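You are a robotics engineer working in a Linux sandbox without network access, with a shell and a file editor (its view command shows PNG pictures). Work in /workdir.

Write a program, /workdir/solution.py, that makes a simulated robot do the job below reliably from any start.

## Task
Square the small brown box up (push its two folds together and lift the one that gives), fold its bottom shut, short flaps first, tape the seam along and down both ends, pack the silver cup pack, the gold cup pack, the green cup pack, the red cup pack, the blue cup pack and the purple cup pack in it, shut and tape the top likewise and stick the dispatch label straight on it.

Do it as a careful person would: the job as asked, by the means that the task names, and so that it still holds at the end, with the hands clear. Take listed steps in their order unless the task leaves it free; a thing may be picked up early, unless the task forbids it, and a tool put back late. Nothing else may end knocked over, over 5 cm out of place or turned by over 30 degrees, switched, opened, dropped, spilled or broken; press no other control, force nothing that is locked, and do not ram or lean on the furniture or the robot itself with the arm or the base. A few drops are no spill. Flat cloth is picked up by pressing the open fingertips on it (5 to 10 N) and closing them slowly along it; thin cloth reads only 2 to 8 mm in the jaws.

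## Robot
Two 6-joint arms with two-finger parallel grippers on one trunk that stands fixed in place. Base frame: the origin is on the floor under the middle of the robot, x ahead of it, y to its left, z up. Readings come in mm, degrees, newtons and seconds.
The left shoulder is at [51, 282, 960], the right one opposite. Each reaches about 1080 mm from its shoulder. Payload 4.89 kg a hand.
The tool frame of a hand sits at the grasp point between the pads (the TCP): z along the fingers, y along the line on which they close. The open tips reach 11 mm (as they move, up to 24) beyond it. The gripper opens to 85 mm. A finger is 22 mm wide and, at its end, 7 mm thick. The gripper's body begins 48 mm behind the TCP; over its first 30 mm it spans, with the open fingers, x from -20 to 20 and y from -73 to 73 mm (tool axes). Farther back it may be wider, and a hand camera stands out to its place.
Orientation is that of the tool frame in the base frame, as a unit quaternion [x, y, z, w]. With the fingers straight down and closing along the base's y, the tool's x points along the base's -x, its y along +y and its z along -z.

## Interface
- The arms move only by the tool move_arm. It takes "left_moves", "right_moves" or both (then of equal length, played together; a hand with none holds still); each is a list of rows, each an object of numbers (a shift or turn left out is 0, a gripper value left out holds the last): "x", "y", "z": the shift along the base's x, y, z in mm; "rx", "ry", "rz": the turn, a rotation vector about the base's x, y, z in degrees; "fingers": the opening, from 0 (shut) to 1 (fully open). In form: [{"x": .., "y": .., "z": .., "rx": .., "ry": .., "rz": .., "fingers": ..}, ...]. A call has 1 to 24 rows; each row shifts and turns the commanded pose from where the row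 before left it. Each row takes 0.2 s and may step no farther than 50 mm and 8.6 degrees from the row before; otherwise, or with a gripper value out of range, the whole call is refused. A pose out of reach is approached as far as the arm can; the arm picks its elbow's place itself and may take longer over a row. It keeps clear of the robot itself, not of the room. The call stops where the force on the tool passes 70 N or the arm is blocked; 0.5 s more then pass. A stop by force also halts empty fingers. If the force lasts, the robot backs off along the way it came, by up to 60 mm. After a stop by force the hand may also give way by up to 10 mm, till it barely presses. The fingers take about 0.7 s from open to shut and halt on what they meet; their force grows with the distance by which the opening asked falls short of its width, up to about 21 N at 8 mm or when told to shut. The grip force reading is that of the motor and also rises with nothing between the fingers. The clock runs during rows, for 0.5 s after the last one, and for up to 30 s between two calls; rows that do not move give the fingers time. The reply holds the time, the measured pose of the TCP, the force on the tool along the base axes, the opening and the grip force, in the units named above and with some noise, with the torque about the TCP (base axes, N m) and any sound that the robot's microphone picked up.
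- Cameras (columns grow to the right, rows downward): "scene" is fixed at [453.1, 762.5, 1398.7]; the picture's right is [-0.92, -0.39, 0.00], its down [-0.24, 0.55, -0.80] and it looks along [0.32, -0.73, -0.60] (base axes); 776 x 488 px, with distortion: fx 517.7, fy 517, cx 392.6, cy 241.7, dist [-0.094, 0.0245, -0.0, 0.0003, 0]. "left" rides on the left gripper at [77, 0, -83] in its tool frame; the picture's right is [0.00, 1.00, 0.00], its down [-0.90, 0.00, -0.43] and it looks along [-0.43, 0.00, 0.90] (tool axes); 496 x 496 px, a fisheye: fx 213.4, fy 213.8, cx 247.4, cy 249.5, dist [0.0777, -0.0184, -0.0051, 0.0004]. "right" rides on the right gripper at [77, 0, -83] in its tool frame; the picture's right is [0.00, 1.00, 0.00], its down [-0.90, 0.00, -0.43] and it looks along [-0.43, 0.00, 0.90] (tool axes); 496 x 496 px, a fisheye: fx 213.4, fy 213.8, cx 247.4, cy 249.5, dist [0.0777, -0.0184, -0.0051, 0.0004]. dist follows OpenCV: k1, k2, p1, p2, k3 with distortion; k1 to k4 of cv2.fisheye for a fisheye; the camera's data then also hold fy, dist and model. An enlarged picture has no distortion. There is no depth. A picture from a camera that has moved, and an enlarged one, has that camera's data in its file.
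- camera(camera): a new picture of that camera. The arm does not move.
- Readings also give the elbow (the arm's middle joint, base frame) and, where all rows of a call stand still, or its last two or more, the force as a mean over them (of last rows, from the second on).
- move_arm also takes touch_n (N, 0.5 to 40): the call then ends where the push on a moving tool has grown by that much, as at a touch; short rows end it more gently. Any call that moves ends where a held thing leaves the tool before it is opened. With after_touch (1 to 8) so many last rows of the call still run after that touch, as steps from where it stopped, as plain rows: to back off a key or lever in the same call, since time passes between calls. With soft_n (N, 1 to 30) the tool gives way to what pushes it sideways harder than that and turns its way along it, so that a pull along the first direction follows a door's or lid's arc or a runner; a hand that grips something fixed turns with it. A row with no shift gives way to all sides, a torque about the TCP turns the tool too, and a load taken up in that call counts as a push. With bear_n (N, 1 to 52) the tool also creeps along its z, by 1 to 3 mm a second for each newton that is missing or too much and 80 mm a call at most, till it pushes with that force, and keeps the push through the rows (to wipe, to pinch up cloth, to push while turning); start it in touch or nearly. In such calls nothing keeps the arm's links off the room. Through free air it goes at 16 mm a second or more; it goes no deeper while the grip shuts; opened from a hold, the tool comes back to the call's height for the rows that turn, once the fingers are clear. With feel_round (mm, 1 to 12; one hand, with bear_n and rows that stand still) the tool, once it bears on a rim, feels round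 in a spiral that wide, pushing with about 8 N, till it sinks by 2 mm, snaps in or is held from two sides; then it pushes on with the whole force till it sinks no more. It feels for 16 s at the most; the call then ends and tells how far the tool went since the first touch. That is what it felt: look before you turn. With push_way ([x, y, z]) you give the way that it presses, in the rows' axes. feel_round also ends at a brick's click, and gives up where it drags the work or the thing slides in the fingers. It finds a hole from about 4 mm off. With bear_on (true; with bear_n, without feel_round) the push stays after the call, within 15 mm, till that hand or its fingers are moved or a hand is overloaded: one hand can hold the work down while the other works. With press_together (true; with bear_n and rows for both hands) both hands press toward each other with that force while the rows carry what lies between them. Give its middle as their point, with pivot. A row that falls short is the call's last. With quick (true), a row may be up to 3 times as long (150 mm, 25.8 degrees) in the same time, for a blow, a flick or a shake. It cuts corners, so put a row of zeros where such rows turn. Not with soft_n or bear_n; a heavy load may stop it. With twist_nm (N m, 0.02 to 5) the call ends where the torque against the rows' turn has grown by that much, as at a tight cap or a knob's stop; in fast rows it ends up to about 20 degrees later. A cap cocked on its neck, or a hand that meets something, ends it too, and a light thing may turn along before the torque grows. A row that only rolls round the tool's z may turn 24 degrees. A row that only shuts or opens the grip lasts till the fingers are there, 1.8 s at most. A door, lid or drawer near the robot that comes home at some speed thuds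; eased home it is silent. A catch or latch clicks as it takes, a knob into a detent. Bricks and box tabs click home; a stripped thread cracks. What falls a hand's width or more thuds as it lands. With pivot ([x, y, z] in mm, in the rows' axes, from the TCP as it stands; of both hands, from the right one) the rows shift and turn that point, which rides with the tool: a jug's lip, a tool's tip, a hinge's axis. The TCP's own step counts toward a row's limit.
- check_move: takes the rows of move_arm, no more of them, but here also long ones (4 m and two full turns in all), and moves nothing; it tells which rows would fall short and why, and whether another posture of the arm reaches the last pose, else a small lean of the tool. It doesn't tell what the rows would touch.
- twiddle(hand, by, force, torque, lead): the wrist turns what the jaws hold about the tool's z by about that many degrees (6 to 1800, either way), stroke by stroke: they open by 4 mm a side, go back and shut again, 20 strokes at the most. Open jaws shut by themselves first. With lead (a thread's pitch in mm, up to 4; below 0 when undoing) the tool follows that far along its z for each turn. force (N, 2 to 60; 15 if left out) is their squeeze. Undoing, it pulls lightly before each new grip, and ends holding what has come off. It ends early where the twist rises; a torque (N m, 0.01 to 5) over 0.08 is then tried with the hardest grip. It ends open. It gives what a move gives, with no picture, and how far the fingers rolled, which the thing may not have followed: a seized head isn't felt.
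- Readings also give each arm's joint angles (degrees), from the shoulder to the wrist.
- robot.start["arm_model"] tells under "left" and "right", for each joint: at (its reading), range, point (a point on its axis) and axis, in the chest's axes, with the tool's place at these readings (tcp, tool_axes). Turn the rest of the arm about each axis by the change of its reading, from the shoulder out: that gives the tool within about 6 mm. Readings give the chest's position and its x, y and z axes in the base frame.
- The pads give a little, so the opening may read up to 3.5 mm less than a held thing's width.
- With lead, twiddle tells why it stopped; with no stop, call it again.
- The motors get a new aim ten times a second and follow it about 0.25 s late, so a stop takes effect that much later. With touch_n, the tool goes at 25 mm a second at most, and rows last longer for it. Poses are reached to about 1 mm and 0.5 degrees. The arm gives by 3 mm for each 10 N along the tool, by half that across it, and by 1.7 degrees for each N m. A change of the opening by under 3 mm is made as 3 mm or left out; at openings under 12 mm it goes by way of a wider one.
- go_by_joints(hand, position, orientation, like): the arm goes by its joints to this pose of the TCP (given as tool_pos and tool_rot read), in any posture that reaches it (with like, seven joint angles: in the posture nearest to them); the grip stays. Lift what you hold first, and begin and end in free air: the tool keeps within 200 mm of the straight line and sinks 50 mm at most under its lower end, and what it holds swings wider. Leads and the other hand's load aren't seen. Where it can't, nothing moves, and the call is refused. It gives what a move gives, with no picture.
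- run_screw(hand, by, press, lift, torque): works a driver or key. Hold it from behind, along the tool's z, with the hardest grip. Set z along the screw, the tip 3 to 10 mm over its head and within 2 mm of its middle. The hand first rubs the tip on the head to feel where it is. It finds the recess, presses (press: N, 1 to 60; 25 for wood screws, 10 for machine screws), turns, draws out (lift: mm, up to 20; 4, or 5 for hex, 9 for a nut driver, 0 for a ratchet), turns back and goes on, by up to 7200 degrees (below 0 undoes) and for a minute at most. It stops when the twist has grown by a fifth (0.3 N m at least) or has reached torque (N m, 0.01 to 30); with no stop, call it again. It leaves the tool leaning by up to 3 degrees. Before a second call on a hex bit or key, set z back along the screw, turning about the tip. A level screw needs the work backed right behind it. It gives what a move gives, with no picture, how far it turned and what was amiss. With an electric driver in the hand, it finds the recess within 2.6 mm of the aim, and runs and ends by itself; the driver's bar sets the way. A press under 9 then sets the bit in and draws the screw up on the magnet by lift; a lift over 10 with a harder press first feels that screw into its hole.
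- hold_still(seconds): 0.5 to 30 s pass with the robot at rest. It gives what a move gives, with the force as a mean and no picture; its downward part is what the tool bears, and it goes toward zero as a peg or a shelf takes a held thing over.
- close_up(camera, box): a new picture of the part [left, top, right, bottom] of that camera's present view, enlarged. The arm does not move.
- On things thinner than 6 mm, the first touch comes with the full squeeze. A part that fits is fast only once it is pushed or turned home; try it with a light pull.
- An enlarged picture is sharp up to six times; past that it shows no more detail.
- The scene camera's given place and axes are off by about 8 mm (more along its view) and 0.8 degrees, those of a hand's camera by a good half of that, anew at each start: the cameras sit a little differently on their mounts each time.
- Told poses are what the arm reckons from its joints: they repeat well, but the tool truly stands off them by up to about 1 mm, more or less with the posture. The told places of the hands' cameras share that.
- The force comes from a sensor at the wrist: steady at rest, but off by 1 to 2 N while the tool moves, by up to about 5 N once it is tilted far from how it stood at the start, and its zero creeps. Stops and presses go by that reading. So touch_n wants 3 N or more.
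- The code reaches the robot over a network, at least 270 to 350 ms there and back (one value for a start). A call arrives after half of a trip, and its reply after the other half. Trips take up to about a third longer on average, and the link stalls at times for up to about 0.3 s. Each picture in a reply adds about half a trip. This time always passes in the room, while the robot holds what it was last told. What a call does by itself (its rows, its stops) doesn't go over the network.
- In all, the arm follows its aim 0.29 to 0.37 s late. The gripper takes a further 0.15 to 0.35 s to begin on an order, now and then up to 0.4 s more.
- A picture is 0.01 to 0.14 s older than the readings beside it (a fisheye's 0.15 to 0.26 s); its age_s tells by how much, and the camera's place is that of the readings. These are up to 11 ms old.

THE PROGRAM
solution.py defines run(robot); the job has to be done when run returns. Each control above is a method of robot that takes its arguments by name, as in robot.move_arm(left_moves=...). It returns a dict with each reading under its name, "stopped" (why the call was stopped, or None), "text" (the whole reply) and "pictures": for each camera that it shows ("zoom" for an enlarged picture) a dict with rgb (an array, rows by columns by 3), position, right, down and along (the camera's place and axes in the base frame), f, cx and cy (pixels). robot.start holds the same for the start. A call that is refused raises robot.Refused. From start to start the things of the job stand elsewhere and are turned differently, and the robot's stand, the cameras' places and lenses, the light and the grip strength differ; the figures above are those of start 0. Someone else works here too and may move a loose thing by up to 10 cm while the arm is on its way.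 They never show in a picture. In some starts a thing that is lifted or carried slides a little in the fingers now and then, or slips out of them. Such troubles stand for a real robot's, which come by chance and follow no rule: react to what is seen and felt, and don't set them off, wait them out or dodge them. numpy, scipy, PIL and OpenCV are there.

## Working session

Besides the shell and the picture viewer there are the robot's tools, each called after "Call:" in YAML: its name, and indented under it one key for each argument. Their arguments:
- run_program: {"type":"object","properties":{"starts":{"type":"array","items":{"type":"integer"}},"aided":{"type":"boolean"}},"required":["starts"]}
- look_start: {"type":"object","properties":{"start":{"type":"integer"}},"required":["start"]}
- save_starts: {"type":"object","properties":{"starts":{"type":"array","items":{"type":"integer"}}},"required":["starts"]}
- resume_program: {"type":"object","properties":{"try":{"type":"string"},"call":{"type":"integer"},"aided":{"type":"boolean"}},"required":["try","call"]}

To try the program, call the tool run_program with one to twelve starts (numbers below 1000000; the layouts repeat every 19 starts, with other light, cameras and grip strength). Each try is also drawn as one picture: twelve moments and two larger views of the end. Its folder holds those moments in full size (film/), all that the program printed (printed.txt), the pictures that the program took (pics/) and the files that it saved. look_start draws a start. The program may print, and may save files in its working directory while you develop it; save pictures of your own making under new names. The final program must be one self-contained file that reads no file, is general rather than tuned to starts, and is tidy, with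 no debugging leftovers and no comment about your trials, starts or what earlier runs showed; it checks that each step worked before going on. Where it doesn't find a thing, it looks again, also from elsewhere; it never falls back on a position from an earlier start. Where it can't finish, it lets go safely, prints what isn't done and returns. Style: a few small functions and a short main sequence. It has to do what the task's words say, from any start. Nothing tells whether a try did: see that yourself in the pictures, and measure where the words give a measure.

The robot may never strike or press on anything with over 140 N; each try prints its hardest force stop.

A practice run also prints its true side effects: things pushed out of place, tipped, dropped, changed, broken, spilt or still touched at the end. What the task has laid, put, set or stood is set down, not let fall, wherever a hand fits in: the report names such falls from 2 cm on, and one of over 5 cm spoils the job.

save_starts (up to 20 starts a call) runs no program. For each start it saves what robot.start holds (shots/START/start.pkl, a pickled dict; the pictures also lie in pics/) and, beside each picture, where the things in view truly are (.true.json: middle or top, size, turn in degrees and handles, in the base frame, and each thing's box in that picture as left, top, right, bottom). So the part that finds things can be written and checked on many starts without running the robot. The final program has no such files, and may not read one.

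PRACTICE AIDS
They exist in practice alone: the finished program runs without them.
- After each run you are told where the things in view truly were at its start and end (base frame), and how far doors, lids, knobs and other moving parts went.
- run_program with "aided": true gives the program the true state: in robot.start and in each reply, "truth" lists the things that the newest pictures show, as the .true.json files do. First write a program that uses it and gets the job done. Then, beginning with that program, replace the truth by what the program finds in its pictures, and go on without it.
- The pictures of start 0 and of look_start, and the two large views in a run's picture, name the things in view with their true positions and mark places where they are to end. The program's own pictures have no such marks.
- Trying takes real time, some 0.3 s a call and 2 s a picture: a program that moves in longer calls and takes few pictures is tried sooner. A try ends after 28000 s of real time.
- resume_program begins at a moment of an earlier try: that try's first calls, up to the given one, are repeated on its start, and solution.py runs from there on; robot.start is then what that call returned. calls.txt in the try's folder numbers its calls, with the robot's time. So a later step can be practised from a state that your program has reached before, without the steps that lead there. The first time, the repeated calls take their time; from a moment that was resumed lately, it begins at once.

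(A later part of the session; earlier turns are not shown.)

```bash
cd /workdir/dev; cat a_base.py
```

```text
"""Squares up a flat carton, tapes its bottom, packs six cup packs, tapes its top and labels it."""
import re
from contextlib import suppress
from functools import partial
from itertools import product

import cv2
import numpy as np
from scipy.optimize import least_squares
from scipy.spatial.transform import Rotation

# Lengths are in mm, angles in degrees. A pose is (TCP position, tool axes, finger opening).
TABLE, BOX_FLOOR = 740.0, 746.0
HALF_LONG, HALF_WIDE, WALL, FLAP, CARD = 130.0, 90.0, 101.0, 90.0, 3.6
CUP_WIDE, CUP_HIGH = 52.0, 68.0
HANDS = ("left", "right")
SHOULDER = {"left": np.array([60, 420, 960]), "right": np.array([60, -420, 960])}
X, Y, UP = np.eye(3)


class Trouble(Exception):
    """A step did not work."""


def require(condition, what):
    if not condition:
        raise Trouble(what)


# ---------------------------------------------------------------- geometry

def vec(*values):
    return np.array(values, float)


def unit(v):
    return v / np.linalg.norm(v, axis=-1, keepdims=True)


def sin(angle):
    return np.sin(np.radians(angle))


def cos(angle):
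    return np.cos(np.radians(angle))


def heading(azimuth):
    return vec(cos(azimuth), sin(azimuth), 0)


def turn(axis, angle):
    return Rotation.from_rotvec(unit(axis) * angle, degrees=True).as_matrix()


def axes(z, x):
    """The frame with this z and with its x as near to the given one as can be."""
    z = unit(z)
    x = unit(x - z * (x @ z))
    return np.column_stack([x, np.cross(z, x), z])


def hand(camera, toward=0, lean=0):
    """Fingers down, the camera at one azimuth, the wrist leaning toward another."""
    return turn(heading(toward + 90), lean) @ axes(-UP, heading(camera))


def to_shoulder(side, pose):
    """From the wrist to the point that the arm swings about."""
    return SHOULDER[side] - (pose[0] - 242 * pose[1][:, 2])


def overreach(side, pose):
    return max(0.0, np.linalg.norm(to_shoulder(side, pose)) - 908)


def within_reach(side, pose):
    return shifted(pose, unit(to_shoulder(side, pose) * (1, 1, 0)) * overreach(side, pose))


def reaching(side, point, camera):
    """Fingers down, the wrist leaning toward the shoulder where the point is far from it."""
    upright = (point + 50 * UP, hand(camera))
    dx, dy, _ = to_shoulder(side, upright)
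    return hand(camera, np.degrees(np.arctan2(dy, dx)), min(30, overreach(side, upright) / 3))


def facing(point, target, camera, opening=1.0):
    """The pose at the point with the fingers toward the target, which the hand's camera then sees well."""
    return point, axes(target - point, heading(camera)), opening


def finger_reach(opening):
    return 11 + 13 * np.sqrt(1 - opening ** 2)


def tip_at(point, R, opening, edge=0):
    """The pose with the fingertips at the point, or with their edge at tool x = edge."""
    return point - R @ vec(edge, 0, finger_reach(opening)), R, opening


def tip_on(point, normal, R, opening):
    """The pose whose fingertips just rest on a plane."""
    rise = 11 * abs(R[:, 0] @ normal) + (7 + 42.5 * opening) * abs(R[:, 1] @ normal)
    return tip_at(point + normal * rise, R, opening)


def shifted(pose, by):
    return (pose[0] + by, *pose[1:])


def raised(pose, height):
    return shifted(pose, UP * height)


def at_height(pose, z):
    return raised(pose, z - pose[0][2])


def withdrawn(pose, distance):
    return shifted(pose, -pose[1][:, 2] * distance)


def opened(pose, opening):
    return pose[0], pose[1], opening


class Place:
    """A level frame: u along its yaw, n to the left of that, z up."""

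    def __init__(self, x, y, z, yaw):
        self.origin, self.yaw = vec(x, y, z), yaw
        self.R = turn(UP, yaw)
        self.u, self.n = self.R[:, 0], self.R[:, 1]

    def at(self, u=0, n=0, z=0):
        return self.origin + self.R @ vec(u, n, z)

    def hand(self, camera, toward=0, lean=0):
        return hand(self.yaw + camera, self.yaw + toward, lean)

    def toward(self, other, share):
        return Place(*(self.origin + share * (other.origin - self.origin)), self.yaw + share * (other.yaw - self.yaw))

    def near(self, other, distance, angle):
        return np.linalg.norm((self.origin - other.origin)[:2]) < distance and abs(self.yaw - other.yaw) < angle

    def discs(self, spots):
        """From (u, n, radius) to (x, y, radius)."""
        return np.array([(*self.at(u, n)[:2], radius) for u, n, radius in spots])

    def outside(self, half_u, half_n, points):
        """How far the points lie outside a rectangle round this place; below zero within it."""
        out = abs((points[..., :2] - self.origin[:2]) @ self.R[:2, :2]) - (half_u, half_n)
        return np.linalg.norm(np.maximum(out, 0), axis=-1) + np.minimum(out.max(-1), 0)

    def gap(self, half_u, half_n, discs):
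        """The room between that rectangle and the nearest of the discs."""
        return (self.outside(half_u, half_n, discs) - discs[:, 2]).min()


# ---------------------------------------------------------------- motion

WORK_AREA = vec(705, 170, 860)
HOME = {"left": facing(vec(600, 400, 1100), WORK_AREA, 165), "right": facing(vec(570, -90, 1100), WORK_AREA, 200)}


class Arms:
    """Moves the two hands through lists of poses, keeps the latest readings and the tape's sounds, and takes pictures."""

    def __init__(self, robot):
        self.robot, self.reply = robot, robot.start
        self.aim = {h: self.pose(h) for h in HANDS}
        self.heard, self.holds = [], dict.fromkeys(HANDS, False)
        self.mount = {h: np.zeros(6) for h in HANDS}
        self.cast = {h: np.zeros(2) for h in HANDS}

    def read(self, side, name):
        return np.array(self.reply[f"{side}_{name}"], float)

    def pose(self, side):
        return (self.read(side, "tool_pos"), Rotation.from_quat(self.read(side, "tool_rot")).as_matrix(),
                float(np.clip(self.width(side) / 85, 0, 1)))

    def width(self, side):
        return float(self.read(side, "gripper_width"))

    def force(self, side):
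        return self.read(side, "contact_force")

    def _take(self, reply):
        self.reply = reply
        self.heard += re.findall("rip|snap", reply["text"].partition("heard:")[2].partition("\n")[0])

    def rest(self, seconds=0.5):
        self._take(self.robot.hold_still(seconds=seconds))

    def views(self, *sides):
        """Pictures from hands at rest in free air, whose aim is set right at the same time."""
        self.rest()
        self.aim.update({h: opened(self.pose(h), self.aim[h][2]) for h in sides})
        return [View(self.robot.camera(camera=h)["pictures"][h], h, self.mount[h], self.cast[h]) for h in sides]

    def grip(self, opening, *sides):
        """The robot halts the fingers where a thing shifts between them; they are then told again."""
        self.holds.update({h: opening < self.aim[h][2] for h in sides})
        self.aim.update({h: opened(self.aim[h], opening) for h in sides})
        for _ in range(6):
            self._take(self.robot.move_arm(**{f"{h}_moves": [{"fingers": float(opening)}] for h in sides}))
            if not self.reply["stopped"]:
                break
            self._after_stop({})

    def _after_stop(self, moving):
        """A stop takes the aims of both hands back to where they are, so a resting hand that pressed is sent on again."""
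        pressed = {h: [aim] for h, aim in self.aim.items() if h not in moving and np.linalg.norm(aim[0] - self.pose(h)[0]) > 3}
        self.aim = {h: opened(self.pose(h), moving.get(h, aim)[2]) for h, aim in self.aim.items()}
        if pressed:
            self.move(step=5, **pressed)

    def _steps(self, ways, step, swing):
        """Cuts the ways into poses that lie one row apart."""
        last, steps = {h: self.aim[h] for h in ways}, []
        for i in range(max(map(len, ways.values()))):
            goal = {h: way[min(i, len(way) - 1)] for h, way in ways.items()}
            shift = {h: goal[h][0] - last[h][0] for h in ways}
            spin = {h: Rotation.from_matrix(goal[h][1] @ last[h][1].T).as_rotvec() for h in ways}
            size = max(max(np.linalg.norm(shift[h]) / step, np.degrees(np.linalg.norm(spin[h])) / swing) for h in ways)
            for s in np.linspace(0, 1, max(1, int(np.ceil(size - 1e-6))) + 1)[1:]:
                steps.append({h: (last[h][0] + s * shift[h], Rotation.from_rotvec(s * spin[h]).as_matrix() @ last[h][1],
                                  goal[h][2]) for h in ways})
            last = goal
        return steps

    def _rows(self, side, poses):
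        rows = []
        for a, b in zip([self.aim[side]] + poses, poses):
            change = np.r_[b[0] - a[0], Rotation.from_matrix(b[1] @ a[1].T).as_rotvec(degrees=True)]
            rows.append(dict(zip(("x", "y", "z", "rx", "ry", "rz"), map(float, change)), fingers=float(b[2])))
        return rows

    def move(self, step=40, swing=8, touch=None, lost=None, **ways):
        """Follows the ways (left=[pose, ...], right=[...]) and tells whether that ended early.

        It does at a touch (N), and where the robot reports that its load is gone and lost() confirms that."""
        options = {"touch_n": touch} if touch else {}
        steps = self._steps(ways, step, swing)
        while steps:
            batch = steps[:int(np.ceil(len(steps) / np.ceil(len(steps) / 24)))]
            rows = {f"{h}_moves": self._rows(h, [s[h] for s in batch]) for h in ways}
            self._take(self.robot.move_arm(**rows, **options))
            why = self.reply["stopped"]
            require("out of reach" not in self.reply["text"], "a pose is out of reach")
            if not why:
                self.aim.update(batch[-1])
                steps = steps[len(batch):]
                continue
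            self._after_stop(batch[0])
            if "as much as was asked" in why:
                return True
            require("left the tool" in why, why)
            if lost and lost():
                return True
            done = int(why.split("row")[1].split()[0].strip(":"))
            rest = steps[min(done, len(batch)) - 1:]
            steps = self._steps({h: [s[h] for s in rest] for h in ways}, step * 1.1 if step < 40 else step, swing)
        return False

    def both(self, *pairs, sides=HANDS, **how):
        """Like move, through poses that are given as {"left": pose, "right": pose}."""
        return self.move(**{h: [pair[h] for pair in pairs] for h in sides}, **how)

    def rise(self, height, *sides):
        self.move(**{h: [raised(self.aim[h], height)] for h in sides})

    def home(self, *sides, back=0):
        """Straight up, then to where the hands overlook the work."""
        over = {h: within_reach(h, at_height(self.aim[h], max(1040, self.aim[h][0][2]))) for h in sides}
        self.move(**{h: [over[h], shifted(HOME[h], vec(-back, 0, back))] for h in sides})
```

```bash
cd /workdir/dev; sed -n 1,450p d_steps.py
```

```text
# ---------------------------------------------------------------- squaring the box

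UPSIDE_DOWN, UPRIGHT = TABLE + FLAP + WALL + 1, TABLE + WALL + 2


def slide_route(flat, things):
    """The way for the flat box to where both hands reach its folds, clear of the other things."""
    def room(place):
        return min(25, place.gap(222, 143, things))

    def crowding(route):
        return sum((25 - room(a.toward(b, s))) ** 2 for a, b in zip(route, route[1:]) for s in np.linspace(0, 1, 8))

    goal = max((Place(715, y, TABLE, 90) for y in range(130, 291, 5)),
               key=lambda g: min(room(g), Place(*g.at(23), 90).gap(273, 35, things)) - abs(g.origin[1] - 200) / 50)
    return min(([flat, Place(*flat.at(aside), flat.yaw), goal] for aside in (0, 15, 30, -15)), key=crowding)


def on_flat_box(flat, height):
    poses = {}
    for side, u, camera in (("left", 120, 0), ("right", -120, 180)):
        point = flat.at(u, 0, height)
        poses[side] = tip_on(point, UP, reaching(side, point, flat.yaw + camera), 0.5)
    return poses


def slide_flat_box(arms, bench):
    """Presses on the flat box with both hands and slides it till it lies well for squaring."""
    for _ in range(5):
        flat = find_flat_box(arms)
        truth(arms, "box")  # dev
        route = slide_route(flat, bench.things())
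        if flat.near(route[-1], 10, 3):
            return flat
        arms.both(on_flat_box(flat, 170), on_flat_box(flat, 70))
        still = locate(arms.views(*HANDS), [FLAT_BOX], "brown", flat, (30, 30), 5, 0.35)
        if still and still.near(flat, 8, 2):
            log("   route", *[vec(*p.origin[:2], p.yaw) for p in route], round(route[-1].gap(222, 143, bench.things())))  # dev
            arms.both(on_flat_box(flat, 20))
            arms.both(on_flat_box(flat, 0), step=6)
            note(arms, "pressed")  # dev
            arms.both(*[on_flat_box(place, 0) for place in route[1:]], step=8, swing=2)
            arms.both(on_flat_box(route[-1], 60), step=20)
        arms.home(*HANDS)
    raise Trouble("the flat box does not slide")


def squaring_poses(flat, angle):
    """The left hand backs the left fold, the right one lifts the right fold till the short walls stand at the angle."""
    squeeze = np.interp(angle, [8, 32], [1, 0])
    drift = -110 * np.interp(angle, [30, 120], [0, 1])
    lean = np.interp(angle, [45, 118], [0, 44])
    height = 2 + 22 * sin(lean)
    overhang = max(0, height - CARD) * np.tan(np.radians(max(0, angle - 90)))
    left = flat.at(220 - 9 * squeeze + CARD * sin(angle) + overhang + drift, 0, height)
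    right = flat.at(-218 + 8 * squeeze + 180 * (1 - cos(angle)) - CARD * sin(angle) + 8 * min(0, cos(angle)) + drift,
                    0, max(2, 180 * sin(angle) - 4.3))
    return {"left": tip_at(left, flat.hand(0, 0, lean), 0.5, -11),
            "right": tip_at(right, flat.hand(180, 180, np.interp(angle, [70, 118], [0, 15])), 0.5, -11)}


def lift_fold(arms, flat):
    """Pushes the folds together and lifts the right one, well past square, so that the box stays open."""
    def beside(distance, height=2):
        return {h: tip_at(flat.at(s * distance, 0, height), flat.hand(90 - 90 * s), 0.5) for h, s in zip(HANDS, (1, -1))}

    arms.both(beside(237, 170), beside(237, 30))
    arms.both(beside(237), step=12)
    arms.both(beside(221.5), step=2)
    arms.rest()
    note(arms, "squeezed")  # dev
    arms.both(*[squaring_poses(flat, a) for a in (4, 6, 8, 12, 16, 20, 24, 28, 32)], step=4, swing=4)
    arms.both(*[squaring_poses(flat, a) for a in (*range(36, 91, 6), 97, 104, 111, 118)], step=8, swing=4)
    arms.rest(4)
    note(arms, "over")  # dev
    arms.move(step=12, right=[tip_at(flat.at(-325.5 + 180 * (1 - cos(a)) - CARD * sin(a), 0, 180 * sin(a) - 4.3),
                                     flat.hand(180), 0.5, -11) for a in range(105, 44, -10)])
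    arms.move(left=[shifted(arms.aim["left"], 20 * flat.u + 100 * UP)],
              right=[shifted(arms.aim["right"], -15 * flat.u + 70 * UP)])
    return Place(*flat.at(-17.5), flat.yaw)


def square_up(arms, bench):
    for _ in range(3):
        bench.box, bench.wall_angle = find_box(arms, lying_shape, lift_fold(arms, slide_flat_box(arms, bench)), 55)
        if bench.box and bench.wall_angle > 30:
            return
    raise Trouble("the box does not open")


def flap_grips(rim, R, wall_angle=90, out=0, opening=0.0):
    """Both hands on the short bottom flaps of a box that lies along y, and is then turned by R about its rim's middle."""
    across = vec(0, -cos(wall_angle), sin(wall_angle))
    grips = {}
    for side, sign, dip in (("left", 1, 28), ("right", -1, 12)):
        tool = axes(X * cos(dip) - across * sin(dip), -across)
        point = vec(-78, sign * (HALF_LONG + CARD / 2), 0) + 15 * across - out * tool[:, 2]
        grips[side] = rim + R @ point, R @ tool, opening
    return grips


def tip_up(arms, lying, wall_angle, goal):
    """Takes the lying box by its short bottom flaps, works its corners square and stands it bottom up at the goal."""
    def on_table(angle, lift=0, **how):
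        rim = vec(-47, -HALF_WIDE * cos(angle), CARD + HALF_WIDE * sin(angle) + lift)
        return flap_grips(lying.origin + R0 @ rim, R0, angle, **how)

    def tipped(pitch, angle=90, lift=10):
        rim = start + (goal.origin - start) * pitch / 90
        rim[2] = TABLE + 93.6 * cos(pitch) + 188 * sin(pitch) + lift
        yaw = np.interp(pitch, [0, 30, 90], [lying.yaw, 90, goal.yaw])
        return flap_grips(rim, turn(UP, yaw - 90) @ turn(Y, pitch), angle)

    R0 = turn(UP, lying.yaw - 90)
    start = lying.origin - 47 * R0[:, 0]
    before = on_table(wall_angle, out=70, opening=0.6)
    arms.both({h: (vec(*before[h][0][:2], 980), hand(180), 0.6) for h in HANDS}, before)
    arms.both(on_table(wall_angle, opening=0.6), step=15)
    arms.grip(0, *HANDS)
    note(arms, "flaps gripped")  # dev
    arms.both(*[on_table(a, 2) for a in np.linspace(wall_angle, 90, 4)[1:]], step=10)
    arms.both(*[tipped(p) for p in (0, 10, 20, 30)], step=20, swing=5)
    arms.both(*[tipped(30, a) for a in (105, 120, 135, 142)], step=10)
    arms.rest(3)
    note(arms, "worked")  # dev
    arms.both(*[tipped(30, a) for a in (135, 120, 105, 90)], step=10)
    arms.both(*[tipped(p) for p in range(40, 91, 10)], step=20, swing=5)
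    arms.both(tipped(90, lift=0.5), step=3)
    note(arms, "stood")  # dev
    arms.grip(0.5, *HANDS)
    arms.both({h: (arms.aim[h][0] + 55 * UP, goal.hand(90), 0.5) for h in HANDS})


def set_by_flaps(arms, box, goal, way):
    """Takes the open box by two upright flaps (the left hand's at the azimuth way), sets it at the goal and finds it."""
    def grips(share, lift, opening):
        at = box.toward(goal, share)
        out = heading(at.yaw + way) * ((HALF_LONG if way == 0 else HALF_WIDE) + CARD / 2)
        return {h: (at.at(z=75 + lift) + s * out, at.hand(way + 90), opening) for h, s in zip(HANDS, (1, -1))}

    arms.both(grips(0, 55, 0.6))
    arms.both(grips(0, 0, 0.6), step=15)
    arms.grip(0, *HANDS)
    note(arms, "regripped")  # dev
    arms.both(*[grips(s, 4, 0) for s in np.linspace(0, 1, 7)], step=12, swing=5)
    arms.both(grips(1, 0, 0), step=3)
    arms.grip(0.5, *HANDS)
    arms.both(grips(1, 50, 0.5))
    return find_standing_box(arms, goal, FLAP, "the box does not stand open where it was set")


def stand_up(arms, bench):
    bench.look_at_cups(arms)
    goal = bench.room_for_box(705, 160, UPSIDE_DOWN, 70, 30)
    tip_up(arms, bench.box, bench.wall_angle, goal)
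    box = find_standing_box(arms, goal, FLAP, "the box does not stand")
    bench.box = set_by_flaps(arms, box, bench.room_for_box(705, 150, UPSIDE_DOWN, 36, 18), 0)


# ---------------------------------------------------------------- folding the flaps

def on_flap(box, way, angle, R, opening, along=0, off=-2, lever=None):
    """Fingertips on the flap of the wall at azimuth way, folded by the angle. The lever shortens as it folds."""
    out = heading(box.yaw + way)
    normal = out * cos(angle) + UP * sin(angle)
    hinge = box.at(0, along, -4) + out * HALF_LONG if way in (0, 180) else box.at(along) + out * HALF_WIDE
    lever = lever or np.interp(angle, [0, 60, 90, 160], [78, 56, 52, 45])
    return tip_on(hinge + lever * (UP * cos(angle) - out * sin(angle)) + normal * (CARD + off), normal, R, opening)


def short_flaps(box, angle, off=-2):
    return {"left": on_flap(box, 0, angle, box.hand(0, 180, np.interp(angle, [0, 60], [10, 3])), 0.4, off=off),
            "right": on_flap(box, 180, angle, box.hand(180, 180, np.interp(angle, [100, 150], [20, 5])), 0.4, off=off)}


def long_flaps(box, angle, off=-2):
    return {"left": on_flap(box, 90, angle, box.hand(90, 90, 30), 0.4, -25, off),
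            "right": on_flap(box, -90, angle, box.hand(-90, -145, 18), 0.3, -20, off)}


def crease_short_flaps(arms, box, seconds, sides=HANDS):
    """Folds them on, far into the box, so that they spring back to level."""
    arms.both(*[short_flaps(box, a) for a in (120, 135, 150, 160)], step=8, sides=sides)
    arms.rest(seconds)
    note(arms, "creased")  # dev
    arms.both(*[short_flaps(box, a) for a in (145, 130, 110, 90, 70)], step=15, sides=sides)
    arms.rise(95, *sides)


def fold_long_flaps(arms, box, *sides):
    """Tells whether they went down; a short flap that has sprung up stops them."""
    outside = long_flaps(box, 0, 20)
    arms.both({h: raised(outside[h], 50) for h in sides}, outside, sides=sides)
    if arms.both(*[long_flaps(box, a) for a in (0, 15, 30)], step=5, touch=15, sides=sides):
        arms.both(outside, step=10, sides=sides)
        arms.rise(60, *sides)
        return False
    arms.both(*[long_flaps(box, a) for a in (45, 60, 75, 90)], long_flaps(box, 90, -10), step=7, sides=sides)
    arms.rest(2)
    note(arms, "long flaps down")  # dev
    return True


def hold_seam(arms, box):
    """Changes to one finger of the right hand on each long flap, and finds the box shut."""
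    def over(height, way=-135):
        return tip_at(box.at(38, 0, CARD + height), box.hand(way, way, 35), 1.0, 11)

    arms.both({h: raised(pose, 90) for h, pose in long_flaps(box, 90).items()}, step=15)
    arms.home("left")
    arms.move(right=[over(100), over(62)])
    arms.move(right=[over(28), over(6, -119)], step=8, swing=4)
    arms.move(right=[over(-10, -119)], step=3)
    note(arms, "seam held")  # dev
    return find_standing_box(arms, box, CARD, "the flaps do not lie shut", ["left"])


def fold_bottom(arms, bench):
    for seconds in (5, 12):
        box = bench.box
        outside = short_flaps(box, 0, 15)
        arms.both({h: raised(outside[h], 55) for h in HANDS}, outside)
        arms.both(*[short_flaps(box, a) for a in range(0, 106, 15)], step=8)
        crease_short_flaps(arms, box, seconds)
        if fold_long_flaps(arms, box, *HANDS):
            bench.box = hold_seam(arms, box)
            return
        bench.box = find_standing_box(arms, box, FLAP, "the box has given way")
    raise Trouble("the short flaps do not stay down")


def fold_top(arms, bench):
    """The goods keep the near short flap from being creased, so the right hand holds it till a long flap covers it."""
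    def flaps(angle, off=-2):
        R = box.hand(180, 180, np.interp(angle, [0, 100], [20, 50]))
        near = on_flap(box, 180, angle, R, 0.0, np.interp(angle, [0, 90], [0, -40]), off,
                       np.interp(angle, [0, 60, 100], [78, 52, 34]))
        return {**short_flaps(box, angle, off), "right": near}

    box = find_standing_box(arms, bench.box, FLAP, "the packed box does not stand open")
    box = set_by_flaps(arms, box, Place(705, 150, UPRIGHT, 36), 90)
    outside = flaps(0, 15)
    arms.both({h: raised(outside[h], 55) for h in HANDS}, outside)
    arms.both(*[flaps(a) for a in range(0, 106, 15)], step=8)
    arms.move(right=[flaps(105, -8)["right"]], step=3)
    crease_short_flaps(arms, box, 5, ["left"])
    require(fold_long_flaps(arms, box, "left"), "a short flap is in the way of the long ones")
    arms.move(right=[withdrawn(arms.aim["right"], 40), withdrawn(arms.aim["right"], 130)], step=20)
    require(fold_long_flaps(arms, box, "right"), "a short flap is in the way of the long ones")
    bench.box = hold_seam(arms, box)


# ---------------------------------------------------------------- taping

LEG = 40
ROLLER, ROLL_RIM = vec(237, -34, -2.5), vec(143, 78, -24)
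GRASP = (vec(50, 0, 3), axes(vec(cos(60), 0, -sin(60)), -X))
# The gun on its roll, leaning on its handle or on its nose: its axes, and where along the handle it is then gripped.
STANCES = ((turn(Y, -21.6) @ turn(X, -90), 50), (turn(Y, 50.6) @ turn(X, -90), -15))


def gun_hand(origin, G, held=GRASP, opening=0.0):
    """The hand's pose for the gun with its handle's middle at origin and with axes G."""
    return origin + G @ held[0], G @ held[1], opening


def roller_at(box, held, u, z, slope, n=0):
    """The hand's pose for the gun upright over the seam, its handle rising by slope from the way it goes."""
    G = axes(box.n, -(box.u * cos(slope) + UP * sin(slope)))
    return gun_hand(box.at(u, n, z) - G @ ROLLER, G, held)


def gun_tipped(gun, held, angle, lift=0):
    """The hand's pose for the gun tipped up on the rim of its roll. Lifted level, it would swing down in the jaws."""
    G = turn(UP, np.interp(angle, [0, 72], [gun.yaw, 15])) @ turn(heading(-15), -angle)
    return gun_hand(gun.at(*ROLL_RIM[:2], max(0, 5 - 0.7 * angle) - 29 + lift) - G @ ROLL_RIM, G, held)


def slipped(slide, swing, aside=0, twist=0, rise=0):
    return GRASP[0] + vec(slide, aside, rise), turn(Y, swing) @ turn(UP, twist) @ GRASP[1]


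class Slip(Trouble):
    """The gun has to be laid down and taken anew."""


class Seat:
    """How the left hand sits on the gun's handle, as its camera sees it."""

    def __init__(self, arms):
        self.arms, self.held = arms, GRASP
        self.first = self.look(np.zeros(5))

    def look(self, before):
        """The values for slipped; NaN where they are far from those before."""
        def model(view, values):
            held = slipped(*values)
            return [view.local(position + (HANDLE - held[0]) @ held[1] @ R.T)]

        views, (position, R, _) = self.arms.views("left"), self.arms.pose("left")
        values, share = fit(views, model, np.nan_to_num(before), (2, 5, 2, 2, 1), "red", (60, 40, 30, 20, 12, 6, 3, 3))
        log("   seat", values, round(share, 2), "grip", self.arms.reply["left_grip_force"], "true", true_seat(self.arms))  # dev
        return values if share > 0.33 else values * np.nan

    def follow(self, most):
        """The hand makes up for a swing of so many degrees; a slide of 4 mm costs as much reach as one degree.

        A handle that has sunk in the jaws leaves the swing uncertain."""
        slide, swing, _, _, rise = self.look(self.first) - self.first
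        if not (abs(swing + slide / 4) < most and abs(slide) < 2 * most and rise < 1.8):
            raise Slip
        self.held = slipped(slide, swing)


def grasp_gun(arms):
    """Finds the gun, sees from close by that it still lies there, and grips its handle."""
    for _ in range(4):
        gun = find_gun(arms)
        grasp = gun_hand(gun.origin, gun.R, opening=1.0)
        arms.move(left=[raised(grasp, 110), raised(grasp, 70)])
        close = locate(arms.views("left"), [HANDLE, HUB], "red", gun, (30, 30), 10)
        truth(arms, "gun")  # dev
        if close and close.near(gun, 10, 4):
            grasp = gun_hand(close.origin, close.R, opening=1.0)
            arms.move(left=[raised(grasp, 25), grasp], step=12)
            arms.grip(0, "left")
            if abs(arms.width("left") - 22) < 4:
                return close
            arms.grip(1, "left")
        arms.rise(120, "left")
    raise Trouble("the tape gun is not to be gripped")


def feel(arms, free, guess, force, give):
    """Tells how far beyond the guess the left hand has to go to push with the force; give is in mm per newton."""
    way = unit(guess[0] - free[0])
    arms.move(left=[free], step=6, swing=4)
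    arms.rest()
    zero = arms.force("left")
    for farther in range(-3, 19, 3):
        arms.move(left=[shifted(guess, farther * way)], step=4)
        arms.rest()
        push = (zero - arms.force("left")) @ way
        log("   feel", round(farther, 1), round(push, 1))  # dev
        if push > min(4, 5 - farther / 6):  # weak jaws give way before the push grows further
            farther += give * (force - push)
            arms.move(left=[shifted(guess, farther * way)], step=4)
            return farther
    raise Trouble("the box is not where it was seen")


def steady_box(arms, box):
    """The right hand presses on the box beside the gun's way."""
    beside = tip_at(box.at(-10, -58, CARD), box.hand(-125, -125, 35), 0.0, 11)
    arms.move(right=[raised(arms.aim["right"], 35), raised(beside, 25)], step=12)
    arms.move(right=[raised(beside, -9)], step=4)


def roll_tape(arms, box, seat):
    """Rolls the tape up the near end, along the seam and down the far end, and cuts it."""
    def at(*stop):
        return roller_at(box, seat.held, *stop)

    def roll(*stops, step=6):
        arms.move(left=[at(*stop) for stop in stops], step=step, swing=4)
        note(arms, "roll %s" % (np.round(stops[-1], 1),), ["left"])  # dev

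    def press_on(free, guess, give, onward):
        """Feels for a face and rolls to onward(how far beyond the guess it is). Tape that sticks on card is heard."""
        for _ in range(3):
            roll(free)
            seat.follow(9)
            before = len(arms.heard)
            stop = onward(feel(arms, at(*free), at(*guess), 7.5, give))
            roll(stop)
            if "rip" in arms.heard[before:]:
                return stop[:2]
        raise Slip

    near, _ = press_on((-158, -LEG, 110), (-137, -LEG, 110), 1.4, lambda beyond: (beyond - 137, 4 - LEG, 110))
    roll((near, -4, 110), (near - 6, 10, 110), (near - 3, 18, 110), step=4)
    _, top = press_on((-122, 21, 108), (-122, 9, 108), 0.7, lambda beyond: (-100, 9 - beyond, 105))
    steady_box(arms, box)
    roll((0, top - 0.5, 80), (120, top - 2.5, 42), step=12)
    roll((131, top - 2.5, 38), (142, top - 1, 36), (150, 2, 35), step=4)
    # The far wall swings the roller down by as much as it pushes it out.
    far, low = press_on((151, -14, 35), (135, -14, 35), 1.3, lambda beyond: (135 - beyond, beyond - 3 - LEG, 35))
    for harder in (0, 2, 4):
        roll((far - harder, low, 35), (far + 1 - harder, low, 50), step=3)
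        if arms.heard[-1] == "snap":
            break


def carry_gun(arms, poses, step, swing=5, touch=None):
    """Tells whether the gun has got there, still in the hand."""
    def lost():
        return arms.width("left") < 10

    return not (lost() or arms.move(left=poses, step=step, swing=swing, touch=touch, lost=lost))


def bring_gun(arms, box, gun, seat):
    """Takes the gripped gun to the near end of the box."""
    def carry(poses, *how):
        if not carry_gun(arms, poses, *how):
            raise Slip

    over = [roller_at(box, GRASP, *stop) for stop in ((-20, 70, 90, 230), (-100, 85, 100, 90), (-175, 80, 110))]
    carry([gun_tipped(gun, GRASP, angle) for angle in (7, 20, 38, 55, 72)], 10, 4)
    note(arms, "tipped", ["left"])  # dev
    carry([gun_tipped(gun, GRASP, 72, 70), *over], 25)
    seat.follow(6)
    carry([roller_at(box, seat.held, -175, -LEG, 110)], 25)


def lay_gun_over(arms, place):
    """A gun that has slipped out mostly stands on its roll. It is then drawn toward its place and tipped over."""
    arms.home("left")
    views, goal = list(look_from(arms, "left", GUN_LOOKS)), Place(*np.minimum(place.origin, (680, 620, np.inf)), place.yaw)
    truth(arms, "gun")  # dev
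    for G, along in STANCES:
        gun, held = locate_handle(views, G), (vec(along, 0, -1), G.T @ hand(180))
        if gun:
            grasp = gun_hand(gun.origin, gun.R @ G, held, 0.85)
            arms.move(left=[within_reach("left", at_height(grasp, 1020)), raised(grasp, 60)])
            arms.move(left=[grasp], step=5, touch=10)
            arms.grip(0, "left")
            note(arms, "on roll gripped", ["left"])  # dev
            carry_gun(arms, [gun_tipped(goal, held, 90, 3)] + [gun_tipped(goal, held, angle) for angle in (72, 60, 48)], 10, 4)
            note(arms, "laid over", ["left"]); truth(arms, "gun", "scene")  # dev
            arms.grip(0.6, "left")
            arms.move(left=[withdrawn(arms.aim["left"], 80)], step=8)
            truth(arms, "gun", "scene")  # dev
            return


def put_gun_back(arms, box, place, held):
    """From anywhere on its way over the box. The table sets the gun level again if it has swung in the jaws."""
    now = arms.aim["left"]
    end = np.sign((now[0] - box.origin) @ box.u)
    back = [roller_at(box, held, 125 * end, 85, 92 - 8 * end, 100), roller_at(box, held, 0, 65, 90, 245),
            gun_tipped(place, held, 72, 70), gun_tipped(place, held, 72, 45)]
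    laid = (carry_gun(arms, [shifted(now, 35 * end * box.u + 5 * UP)], 12)
            and carry_gun(arms, [roller_at(box, held, 180 * end, 75, 90 - 20 * end)], 15) and carry_gun(arms, back, 25)
            and carry_gun(arms, [gun_tipped(place, held, angle) for angle in (72, 55, 38, 20, 7, 0)], 5, 4, 30))
    note(arms, "laid %s" % laid, ["left"])  # dev
    arms.grip(1, "left")
    if laid:
```

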